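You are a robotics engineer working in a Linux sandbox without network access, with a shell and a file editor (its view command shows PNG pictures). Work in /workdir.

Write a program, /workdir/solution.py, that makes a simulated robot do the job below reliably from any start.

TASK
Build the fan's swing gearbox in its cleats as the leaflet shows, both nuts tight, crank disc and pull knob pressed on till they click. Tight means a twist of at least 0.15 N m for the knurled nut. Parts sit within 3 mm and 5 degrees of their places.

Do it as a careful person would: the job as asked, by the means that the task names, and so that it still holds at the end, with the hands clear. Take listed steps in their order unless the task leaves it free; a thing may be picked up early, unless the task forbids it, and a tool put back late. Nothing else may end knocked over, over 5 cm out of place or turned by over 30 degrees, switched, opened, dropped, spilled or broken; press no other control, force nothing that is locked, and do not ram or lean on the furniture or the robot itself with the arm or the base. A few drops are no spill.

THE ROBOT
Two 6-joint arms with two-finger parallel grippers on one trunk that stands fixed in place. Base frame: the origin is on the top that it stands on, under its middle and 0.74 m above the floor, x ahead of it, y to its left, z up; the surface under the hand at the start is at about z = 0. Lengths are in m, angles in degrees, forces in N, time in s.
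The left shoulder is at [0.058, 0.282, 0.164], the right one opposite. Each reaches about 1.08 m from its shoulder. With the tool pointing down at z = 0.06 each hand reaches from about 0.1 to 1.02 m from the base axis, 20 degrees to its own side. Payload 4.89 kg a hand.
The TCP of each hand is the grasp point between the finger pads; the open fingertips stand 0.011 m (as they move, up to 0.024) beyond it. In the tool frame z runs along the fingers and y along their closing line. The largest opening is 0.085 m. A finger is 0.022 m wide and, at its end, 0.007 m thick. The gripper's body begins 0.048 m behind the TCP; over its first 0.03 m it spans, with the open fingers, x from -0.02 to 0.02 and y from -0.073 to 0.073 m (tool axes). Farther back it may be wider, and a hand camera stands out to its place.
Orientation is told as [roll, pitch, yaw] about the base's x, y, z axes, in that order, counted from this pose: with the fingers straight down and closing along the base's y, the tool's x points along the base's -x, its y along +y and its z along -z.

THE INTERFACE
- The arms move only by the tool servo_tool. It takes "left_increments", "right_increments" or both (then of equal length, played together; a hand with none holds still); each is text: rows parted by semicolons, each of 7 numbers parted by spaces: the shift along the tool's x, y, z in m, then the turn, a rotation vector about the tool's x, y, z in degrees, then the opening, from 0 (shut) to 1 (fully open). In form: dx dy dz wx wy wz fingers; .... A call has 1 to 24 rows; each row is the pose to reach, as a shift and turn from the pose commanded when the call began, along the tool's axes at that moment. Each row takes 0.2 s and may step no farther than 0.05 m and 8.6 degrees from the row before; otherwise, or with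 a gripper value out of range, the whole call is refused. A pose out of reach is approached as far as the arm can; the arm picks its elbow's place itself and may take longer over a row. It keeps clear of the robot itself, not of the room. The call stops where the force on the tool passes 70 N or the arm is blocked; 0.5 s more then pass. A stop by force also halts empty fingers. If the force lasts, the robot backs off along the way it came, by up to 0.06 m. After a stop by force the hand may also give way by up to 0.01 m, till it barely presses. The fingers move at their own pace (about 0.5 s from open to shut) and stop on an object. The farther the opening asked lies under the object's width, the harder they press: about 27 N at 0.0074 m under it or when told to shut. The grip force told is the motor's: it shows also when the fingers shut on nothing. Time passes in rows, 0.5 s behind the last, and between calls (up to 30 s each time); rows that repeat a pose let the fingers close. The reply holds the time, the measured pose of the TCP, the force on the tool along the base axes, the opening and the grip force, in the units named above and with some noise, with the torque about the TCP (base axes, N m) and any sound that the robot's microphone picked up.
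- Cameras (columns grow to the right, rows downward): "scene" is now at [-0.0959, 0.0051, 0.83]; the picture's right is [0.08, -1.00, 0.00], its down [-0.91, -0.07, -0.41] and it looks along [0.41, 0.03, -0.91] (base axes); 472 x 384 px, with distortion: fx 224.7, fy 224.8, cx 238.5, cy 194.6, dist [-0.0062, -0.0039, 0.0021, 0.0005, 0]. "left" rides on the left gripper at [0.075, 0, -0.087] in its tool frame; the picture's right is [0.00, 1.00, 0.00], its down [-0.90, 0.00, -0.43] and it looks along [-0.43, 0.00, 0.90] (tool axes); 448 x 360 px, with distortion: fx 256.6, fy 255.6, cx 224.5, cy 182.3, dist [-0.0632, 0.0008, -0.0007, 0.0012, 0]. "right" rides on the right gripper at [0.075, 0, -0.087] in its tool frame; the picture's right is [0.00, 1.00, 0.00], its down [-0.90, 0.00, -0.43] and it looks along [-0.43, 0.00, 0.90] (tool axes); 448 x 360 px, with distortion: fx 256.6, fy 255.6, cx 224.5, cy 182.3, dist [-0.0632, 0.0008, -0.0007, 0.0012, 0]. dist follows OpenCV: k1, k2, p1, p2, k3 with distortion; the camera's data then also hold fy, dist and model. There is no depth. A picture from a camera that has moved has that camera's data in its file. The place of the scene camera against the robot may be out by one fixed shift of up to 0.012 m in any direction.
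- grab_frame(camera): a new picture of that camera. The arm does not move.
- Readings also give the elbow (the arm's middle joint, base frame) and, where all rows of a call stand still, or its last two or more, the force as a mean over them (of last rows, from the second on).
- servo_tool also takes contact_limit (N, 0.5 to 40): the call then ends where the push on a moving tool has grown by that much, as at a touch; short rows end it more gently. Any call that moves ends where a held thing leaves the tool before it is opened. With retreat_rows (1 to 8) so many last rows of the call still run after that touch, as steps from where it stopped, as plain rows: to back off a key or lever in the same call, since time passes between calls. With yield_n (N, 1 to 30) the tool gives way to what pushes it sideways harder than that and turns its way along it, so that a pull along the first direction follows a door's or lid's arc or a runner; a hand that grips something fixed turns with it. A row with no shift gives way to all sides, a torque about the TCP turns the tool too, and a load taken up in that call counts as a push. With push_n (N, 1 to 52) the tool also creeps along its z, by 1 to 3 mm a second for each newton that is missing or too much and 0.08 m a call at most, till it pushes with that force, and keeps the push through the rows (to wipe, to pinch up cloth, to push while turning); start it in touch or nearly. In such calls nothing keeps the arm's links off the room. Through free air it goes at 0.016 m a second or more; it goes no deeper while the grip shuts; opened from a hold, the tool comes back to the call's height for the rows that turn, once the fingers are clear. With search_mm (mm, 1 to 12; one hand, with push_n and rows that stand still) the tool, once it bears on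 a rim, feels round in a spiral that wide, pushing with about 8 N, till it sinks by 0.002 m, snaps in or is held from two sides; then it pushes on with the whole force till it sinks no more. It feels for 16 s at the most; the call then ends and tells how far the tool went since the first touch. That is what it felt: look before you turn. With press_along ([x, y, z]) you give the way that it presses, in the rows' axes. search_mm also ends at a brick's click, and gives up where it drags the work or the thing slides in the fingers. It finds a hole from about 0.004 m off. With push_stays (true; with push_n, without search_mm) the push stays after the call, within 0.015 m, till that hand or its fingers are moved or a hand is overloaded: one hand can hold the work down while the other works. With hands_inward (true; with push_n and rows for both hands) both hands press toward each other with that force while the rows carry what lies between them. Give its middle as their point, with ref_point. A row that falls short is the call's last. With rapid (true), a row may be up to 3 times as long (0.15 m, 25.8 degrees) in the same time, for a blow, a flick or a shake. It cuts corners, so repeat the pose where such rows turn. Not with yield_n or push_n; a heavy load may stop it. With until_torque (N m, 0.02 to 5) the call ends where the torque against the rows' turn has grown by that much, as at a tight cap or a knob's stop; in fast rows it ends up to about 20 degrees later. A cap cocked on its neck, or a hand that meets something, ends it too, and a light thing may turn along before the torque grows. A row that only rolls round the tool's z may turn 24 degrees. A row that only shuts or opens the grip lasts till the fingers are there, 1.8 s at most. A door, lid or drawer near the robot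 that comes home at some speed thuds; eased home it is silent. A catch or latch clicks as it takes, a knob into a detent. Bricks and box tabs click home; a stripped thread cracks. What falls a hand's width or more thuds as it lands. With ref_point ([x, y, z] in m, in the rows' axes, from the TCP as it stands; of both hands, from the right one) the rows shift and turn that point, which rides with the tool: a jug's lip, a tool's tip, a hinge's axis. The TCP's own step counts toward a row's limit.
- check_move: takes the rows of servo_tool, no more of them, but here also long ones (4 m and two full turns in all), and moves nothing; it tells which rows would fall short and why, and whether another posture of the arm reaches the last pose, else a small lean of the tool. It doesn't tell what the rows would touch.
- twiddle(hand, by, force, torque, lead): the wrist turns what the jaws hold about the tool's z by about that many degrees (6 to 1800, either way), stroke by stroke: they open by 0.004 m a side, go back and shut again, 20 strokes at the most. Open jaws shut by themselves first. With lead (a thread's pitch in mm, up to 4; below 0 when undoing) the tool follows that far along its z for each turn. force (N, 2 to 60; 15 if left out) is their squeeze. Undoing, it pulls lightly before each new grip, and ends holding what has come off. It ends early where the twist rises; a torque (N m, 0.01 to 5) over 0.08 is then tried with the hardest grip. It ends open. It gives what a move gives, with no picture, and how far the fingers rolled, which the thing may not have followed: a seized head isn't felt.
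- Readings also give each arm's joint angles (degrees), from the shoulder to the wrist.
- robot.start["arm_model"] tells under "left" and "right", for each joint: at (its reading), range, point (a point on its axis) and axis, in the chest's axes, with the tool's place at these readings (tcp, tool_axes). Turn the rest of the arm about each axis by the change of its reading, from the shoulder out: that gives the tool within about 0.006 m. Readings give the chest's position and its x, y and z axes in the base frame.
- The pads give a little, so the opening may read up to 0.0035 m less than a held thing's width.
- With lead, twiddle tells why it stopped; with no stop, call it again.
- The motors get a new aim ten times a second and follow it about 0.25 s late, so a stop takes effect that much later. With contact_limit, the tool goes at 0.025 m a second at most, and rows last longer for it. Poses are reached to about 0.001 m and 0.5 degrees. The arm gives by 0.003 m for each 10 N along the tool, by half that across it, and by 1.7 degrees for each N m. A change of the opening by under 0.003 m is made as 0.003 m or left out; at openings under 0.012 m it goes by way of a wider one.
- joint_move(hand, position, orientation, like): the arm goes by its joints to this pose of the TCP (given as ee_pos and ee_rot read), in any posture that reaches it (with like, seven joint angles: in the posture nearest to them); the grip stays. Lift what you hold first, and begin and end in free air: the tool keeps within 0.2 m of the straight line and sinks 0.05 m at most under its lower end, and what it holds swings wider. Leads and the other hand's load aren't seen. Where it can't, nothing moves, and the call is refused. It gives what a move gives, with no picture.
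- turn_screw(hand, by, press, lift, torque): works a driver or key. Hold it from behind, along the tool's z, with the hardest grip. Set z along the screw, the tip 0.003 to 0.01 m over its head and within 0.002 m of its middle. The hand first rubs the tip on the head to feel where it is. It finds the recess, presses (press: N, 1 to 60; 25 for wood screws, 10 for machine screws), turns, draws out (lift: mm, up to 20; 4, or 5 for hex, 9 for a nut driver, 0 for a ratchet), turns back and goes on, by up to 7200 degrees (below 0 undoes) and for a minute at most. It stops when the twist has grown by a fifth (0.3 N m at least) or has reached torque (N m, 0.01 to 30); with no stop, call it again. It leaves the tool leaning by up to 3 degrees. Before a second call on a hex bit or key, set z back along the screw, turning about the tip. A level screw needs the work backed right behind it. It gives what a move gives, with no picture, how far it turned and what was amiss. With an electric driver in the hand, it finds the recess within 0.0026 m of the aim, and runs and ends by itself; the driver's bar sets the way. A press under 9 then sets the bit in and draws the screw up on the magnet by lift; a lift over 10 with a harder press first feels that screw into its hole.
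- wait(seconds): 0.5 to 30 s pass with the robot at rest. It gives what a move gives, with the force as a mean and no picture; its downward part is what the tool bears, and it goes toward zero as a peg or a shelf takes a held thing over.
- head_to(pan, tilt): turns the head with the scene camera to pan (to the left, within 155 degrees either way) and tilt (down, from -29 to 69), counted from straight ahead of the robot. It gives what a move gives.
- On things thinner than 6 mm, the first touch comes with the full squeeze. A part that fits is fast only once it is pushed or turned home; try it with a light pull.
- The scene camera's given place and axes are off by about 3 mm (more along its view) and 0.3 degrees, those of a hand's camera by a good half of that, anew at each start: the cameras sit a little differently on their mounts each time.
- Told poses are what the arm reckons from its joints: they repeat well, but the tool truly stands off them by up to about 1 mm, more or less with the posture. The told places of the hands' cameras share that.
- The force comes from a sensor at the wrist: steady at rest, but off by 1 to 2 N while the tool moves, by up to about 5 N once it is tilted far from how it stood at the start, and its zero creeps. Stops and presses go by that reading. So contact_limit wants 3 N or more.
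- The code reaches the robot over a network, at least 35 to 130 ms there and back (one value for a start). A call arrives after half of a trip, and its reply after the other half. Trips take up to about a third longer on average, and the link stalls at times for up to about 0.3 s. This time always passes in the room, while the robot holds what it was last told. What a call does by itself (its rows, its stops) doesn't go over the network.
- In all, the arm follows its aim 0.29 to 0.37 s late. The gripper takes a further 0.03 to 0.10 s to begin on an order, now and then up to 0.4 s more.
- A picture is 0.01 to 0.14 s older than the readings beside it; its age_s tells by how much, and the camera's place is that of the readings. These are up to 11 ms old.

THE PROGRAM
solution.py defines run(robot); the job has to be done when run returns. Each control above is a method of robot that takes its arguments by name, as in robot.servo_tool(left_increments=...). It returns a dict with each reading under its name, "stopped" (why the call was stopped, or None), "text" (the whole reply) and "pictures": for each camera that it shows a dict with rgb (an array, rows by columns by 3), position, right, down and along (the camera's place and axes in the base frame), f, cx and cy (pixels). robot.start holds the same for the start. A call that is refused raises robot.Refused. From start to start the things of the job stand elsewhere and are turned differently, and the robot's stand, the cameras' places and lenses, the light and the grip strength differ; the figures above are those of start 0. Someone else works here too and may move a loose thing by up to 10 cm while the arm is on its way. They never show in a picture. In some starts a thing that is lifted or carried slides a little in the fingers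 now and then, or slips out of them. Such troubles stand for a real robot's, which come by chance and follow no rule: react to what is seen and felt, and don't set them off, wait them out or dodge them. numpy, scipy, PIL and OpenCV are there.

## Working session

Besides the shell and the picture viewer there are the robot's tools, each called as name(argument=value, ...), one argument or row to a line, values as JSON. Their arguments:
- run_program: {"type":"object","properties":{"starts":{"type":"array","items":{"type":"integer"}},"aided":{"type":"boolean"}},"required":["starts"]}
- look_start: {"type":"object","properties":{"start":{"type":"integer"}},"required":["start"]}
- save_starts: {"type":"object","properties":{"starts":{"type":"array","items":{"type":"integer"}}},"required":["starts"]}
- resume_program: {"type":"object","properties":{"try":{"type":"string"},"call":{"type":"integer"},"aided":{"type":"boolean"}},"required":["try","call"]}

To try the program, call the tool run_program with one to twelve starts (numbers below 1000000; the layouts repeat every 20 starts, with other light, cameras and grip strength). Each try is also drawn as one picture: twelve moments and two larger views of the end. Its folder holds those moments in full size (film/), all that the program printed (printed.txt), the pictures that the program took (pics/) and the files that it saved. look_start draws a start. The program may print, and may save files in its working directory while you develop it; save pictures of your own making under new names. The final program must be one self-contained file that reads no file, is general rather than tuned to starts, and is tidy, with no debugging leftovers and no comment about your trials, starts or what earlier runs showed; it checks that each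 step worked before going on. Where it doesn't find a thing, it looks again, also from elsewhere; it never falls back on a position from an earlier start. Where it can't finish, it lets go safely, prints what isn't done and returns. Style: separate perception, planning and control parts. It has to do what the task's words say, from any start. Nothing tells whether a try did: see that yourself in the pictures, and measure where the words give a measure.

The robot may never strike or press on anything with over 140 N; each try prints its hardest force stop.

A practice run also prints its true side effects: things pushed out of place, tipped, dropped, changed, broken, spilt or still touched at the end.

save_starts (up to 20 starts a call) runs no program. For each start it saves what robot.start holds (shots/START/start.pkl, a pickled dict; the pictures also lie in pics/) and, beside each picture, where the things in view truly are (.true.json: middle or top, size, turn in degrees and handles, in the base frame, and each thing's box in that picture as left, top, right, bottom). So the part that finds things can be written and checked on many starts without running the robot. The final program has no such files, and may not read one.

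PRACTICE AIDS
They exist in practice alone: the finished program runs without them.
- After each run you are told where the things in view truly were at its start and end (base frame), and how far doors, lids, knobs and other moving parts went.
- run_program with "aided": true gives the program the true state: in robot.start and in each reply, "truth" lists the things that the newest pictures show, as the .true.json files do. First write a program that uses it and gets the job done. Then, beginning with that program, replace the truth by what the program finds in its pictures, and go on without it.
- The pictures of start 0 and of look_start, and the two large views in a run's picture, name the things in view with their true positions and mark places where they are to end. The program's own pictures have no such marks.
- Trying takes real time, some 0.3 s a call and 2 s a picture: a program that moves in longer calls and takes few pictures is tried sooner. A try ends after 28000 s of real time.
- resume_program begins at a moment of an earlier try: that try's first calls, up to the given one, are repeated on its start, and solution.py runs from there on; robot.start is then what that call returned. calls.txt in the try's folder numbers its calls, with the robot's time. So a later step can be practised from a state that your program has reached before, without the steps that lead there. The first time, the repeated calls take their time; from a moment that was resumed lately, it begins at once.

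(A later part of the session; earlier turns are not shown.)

View /tmp/a200.png

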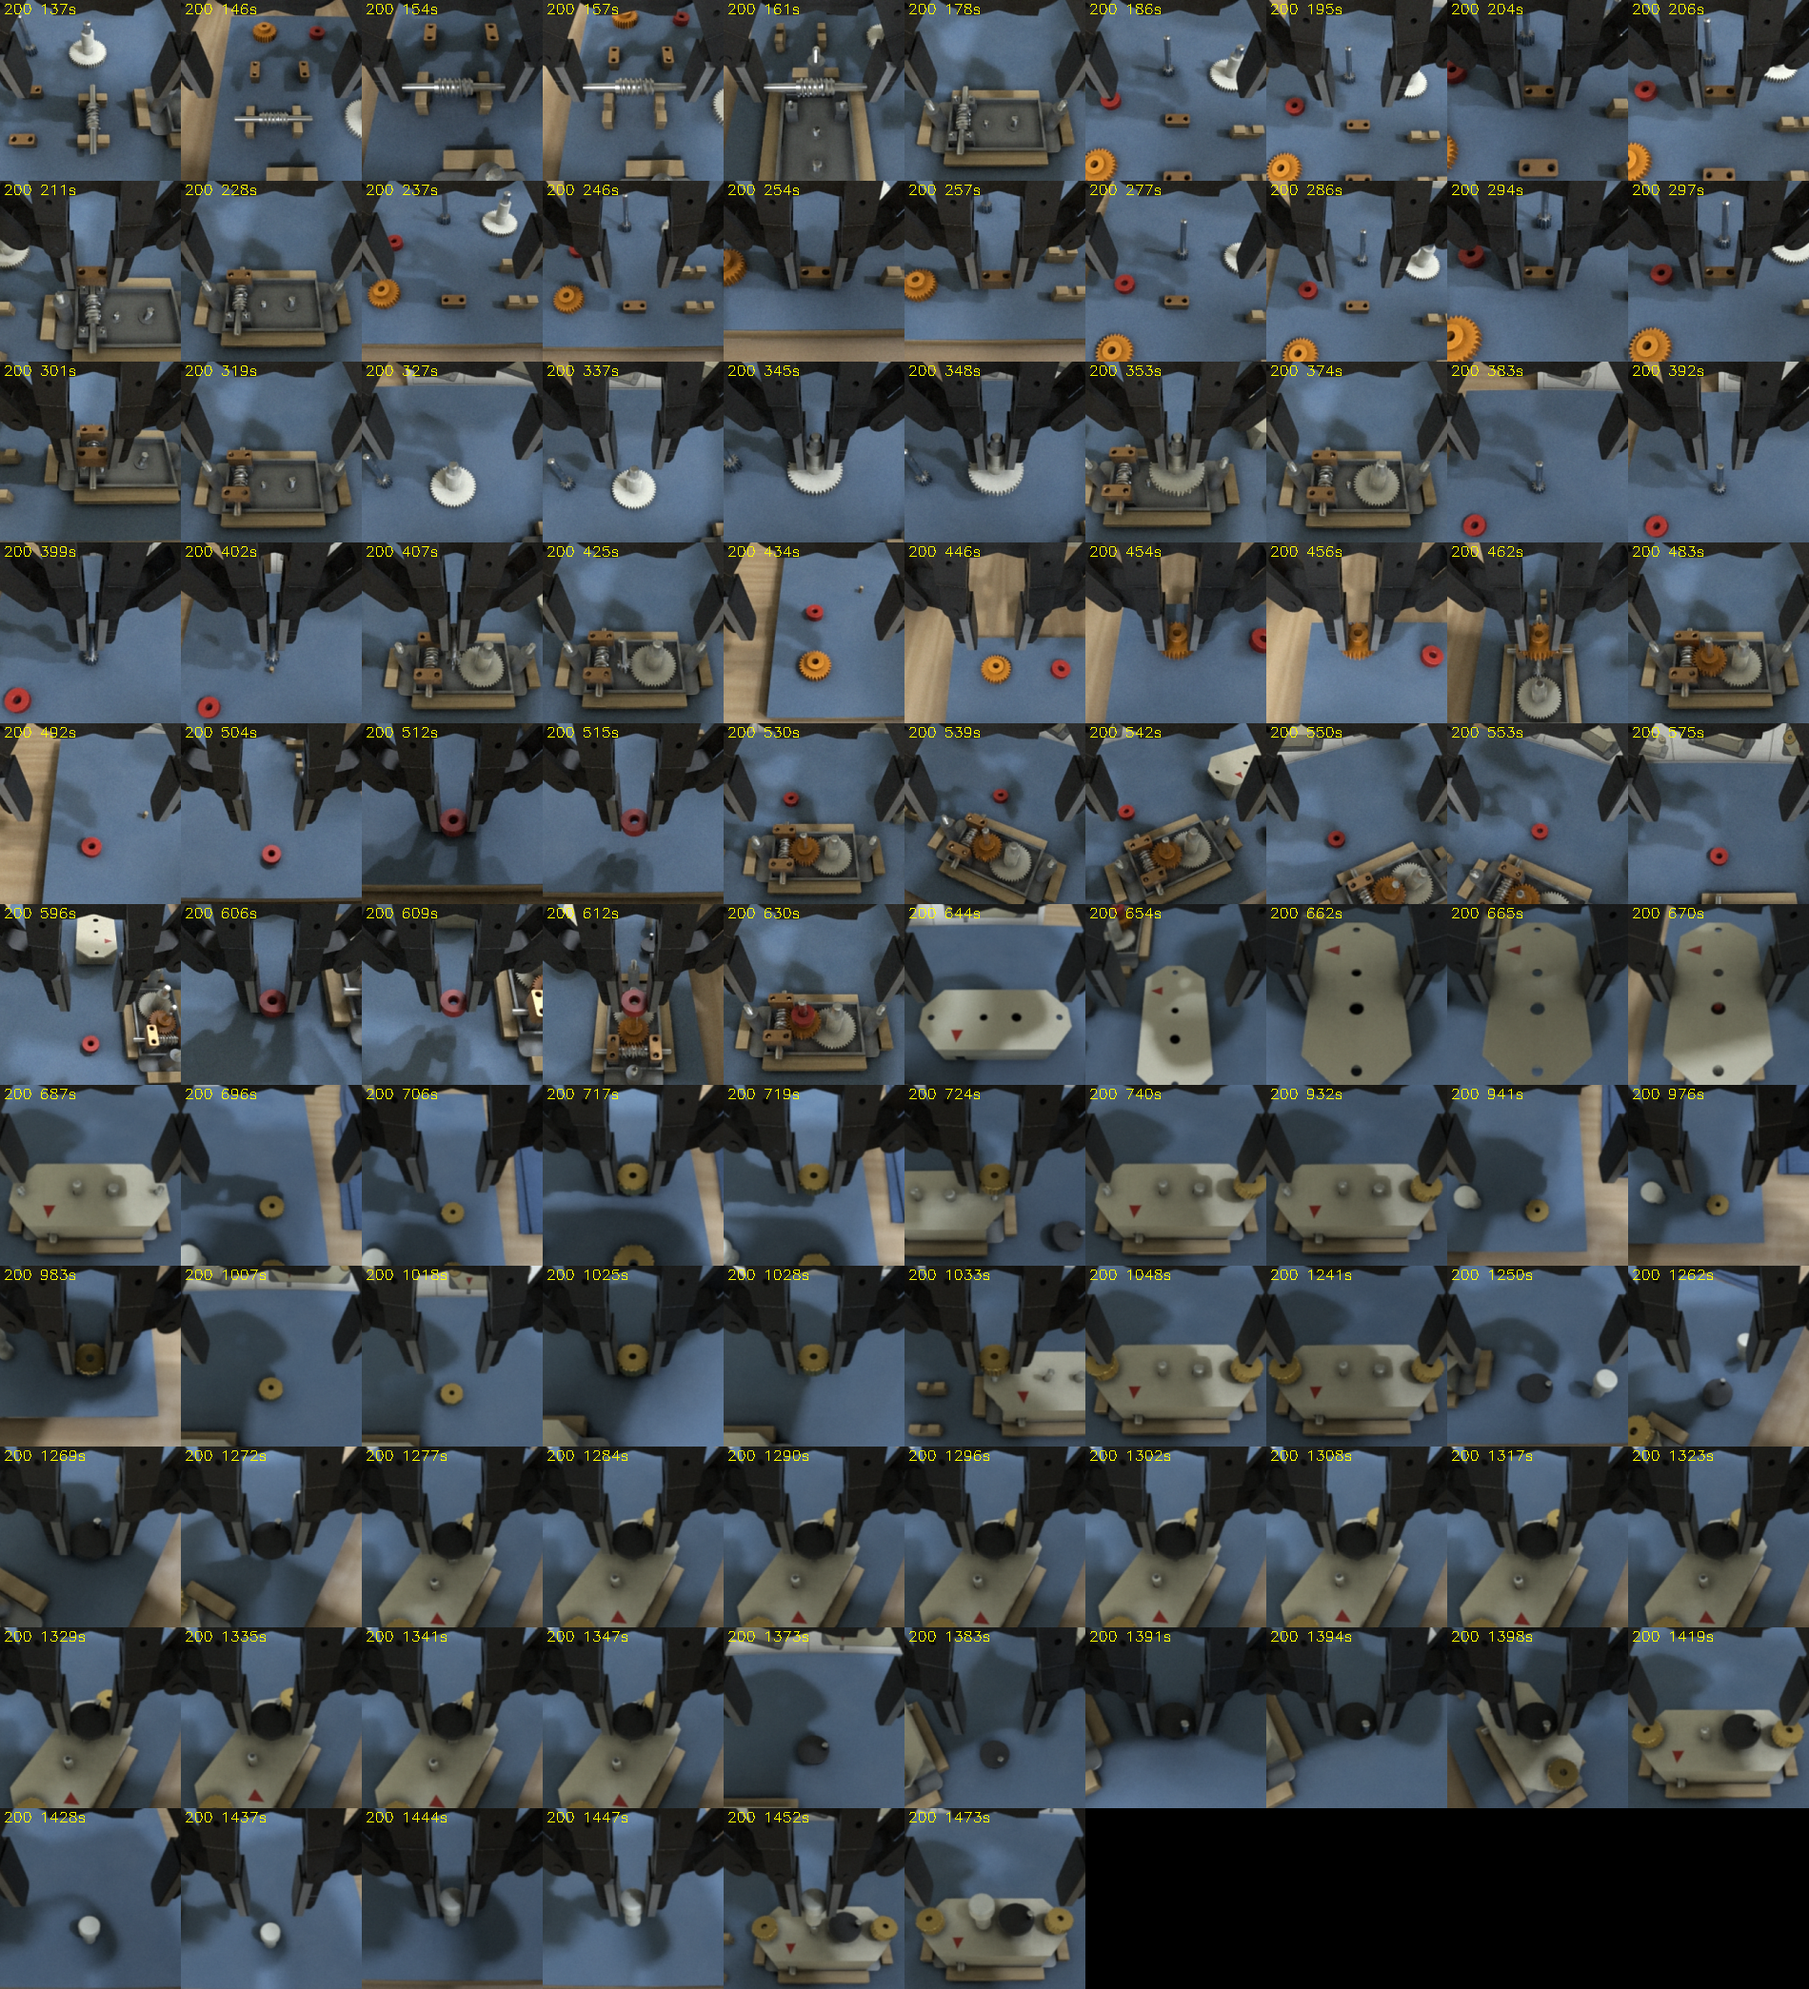

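View /tmp/a218.png

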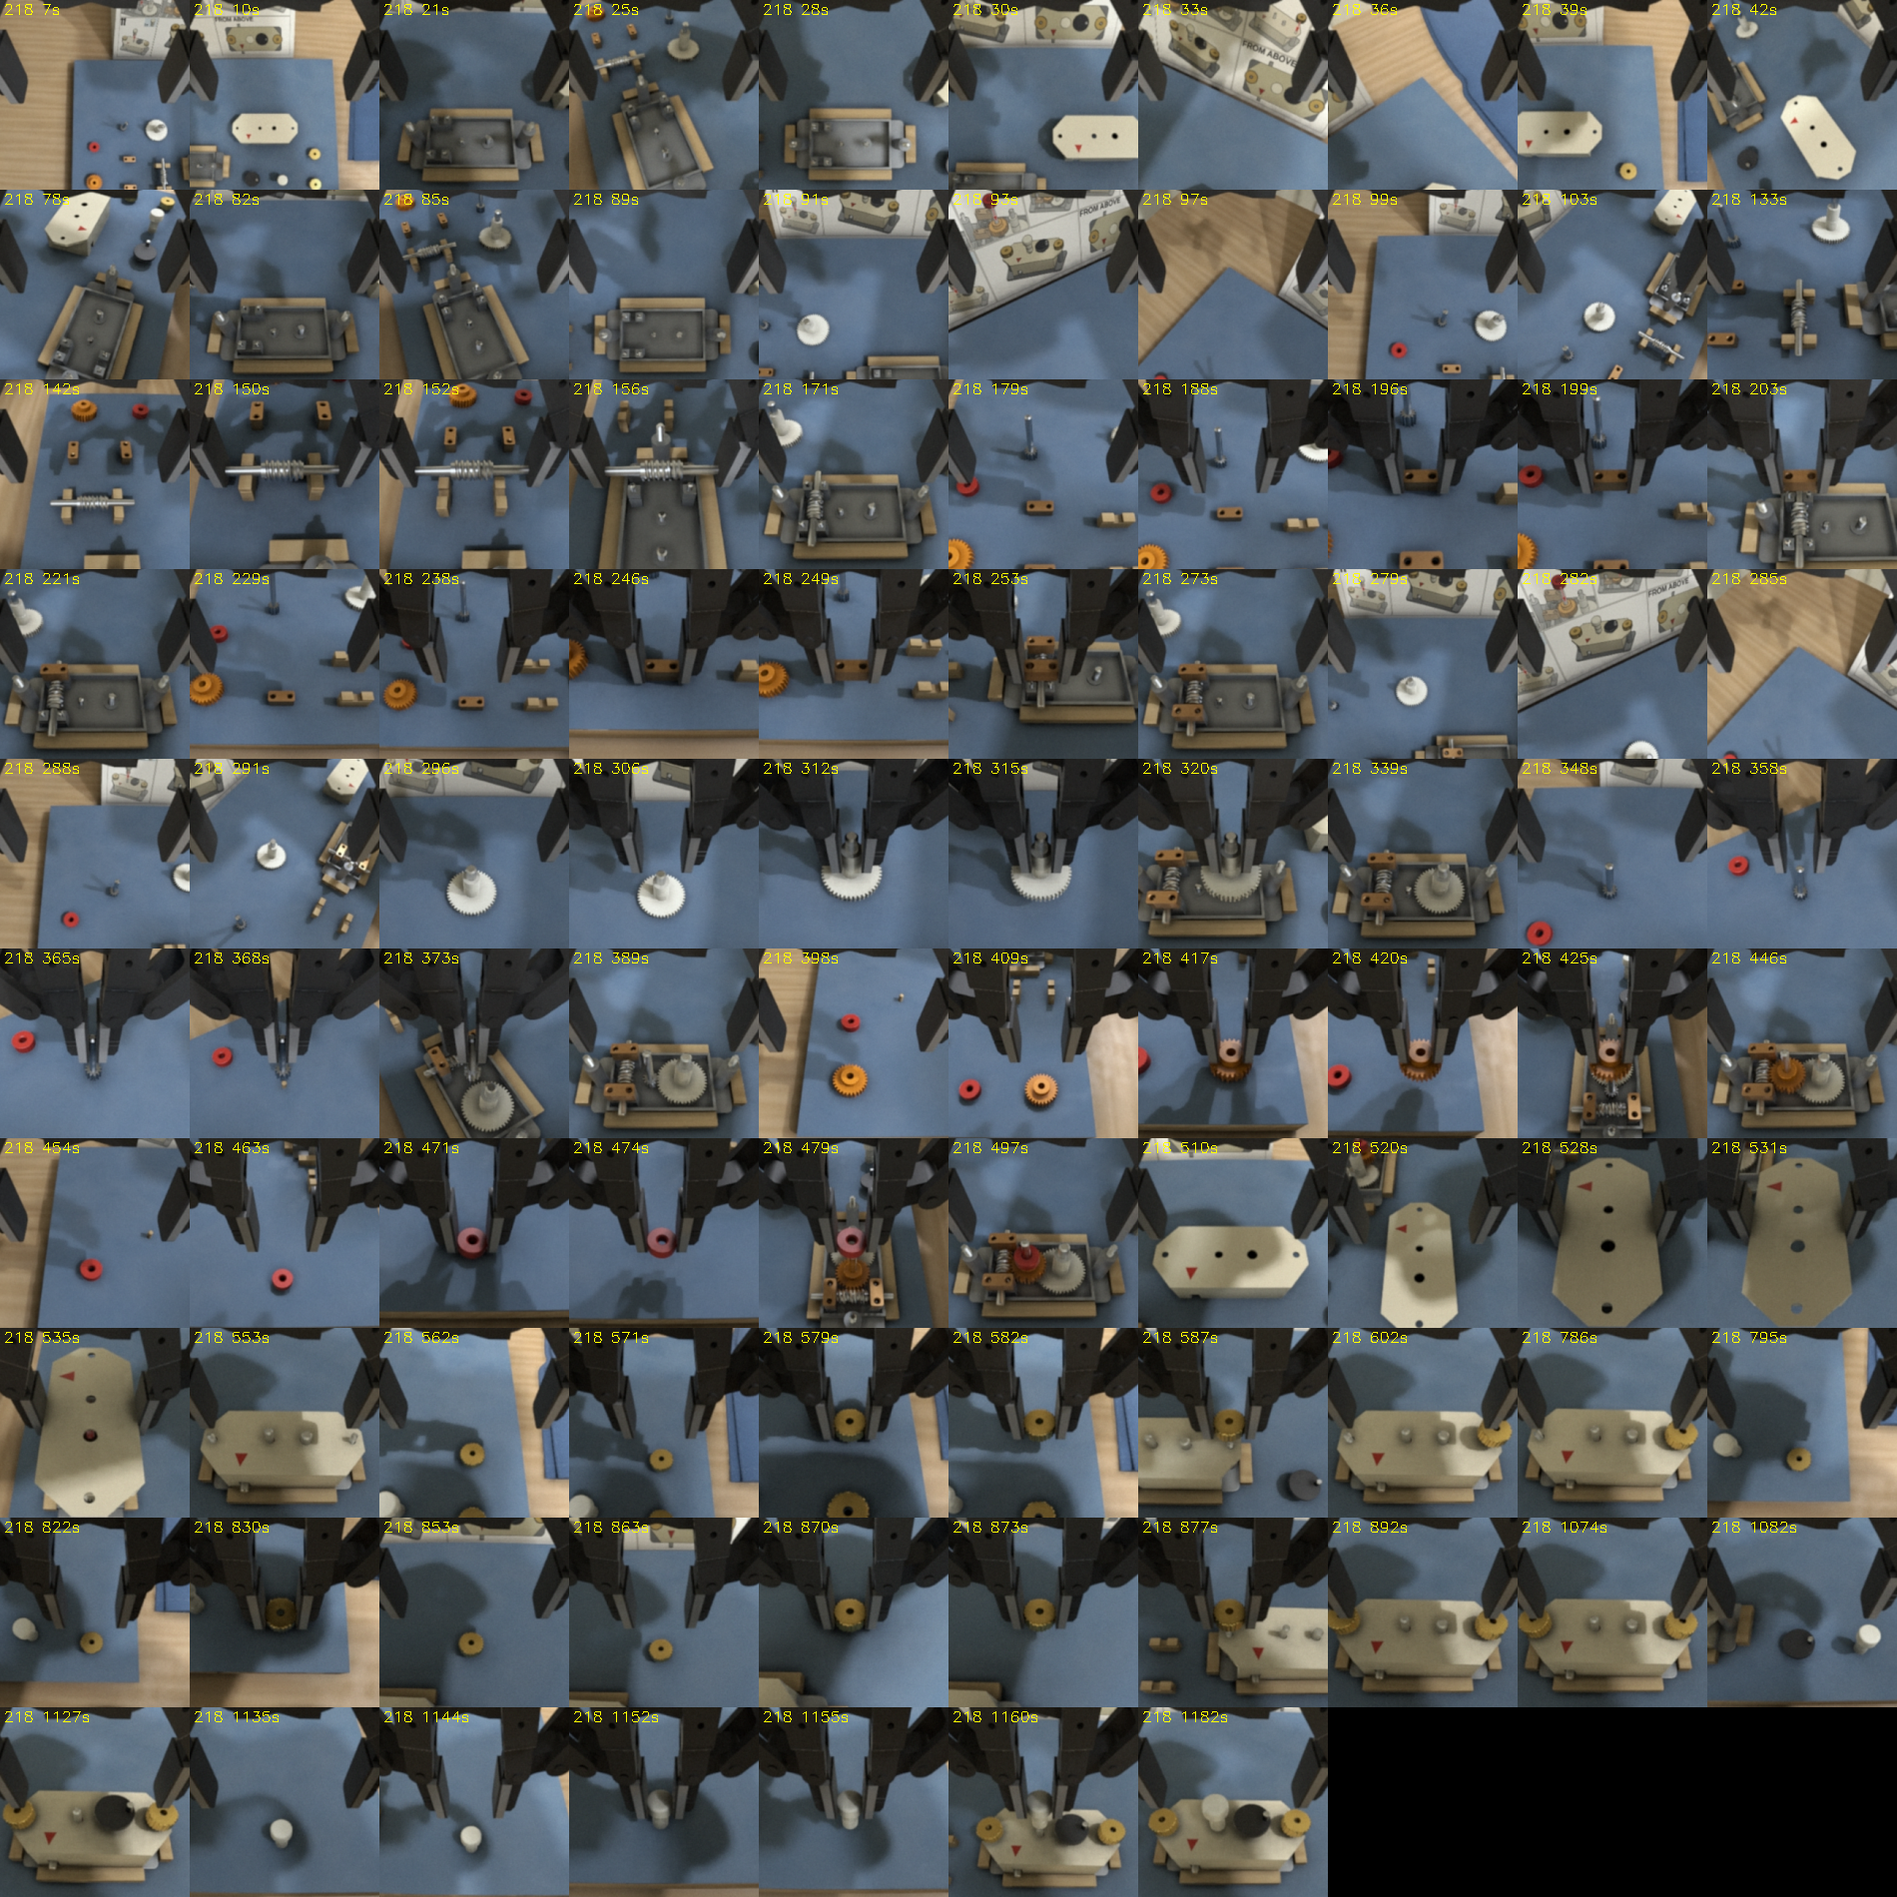

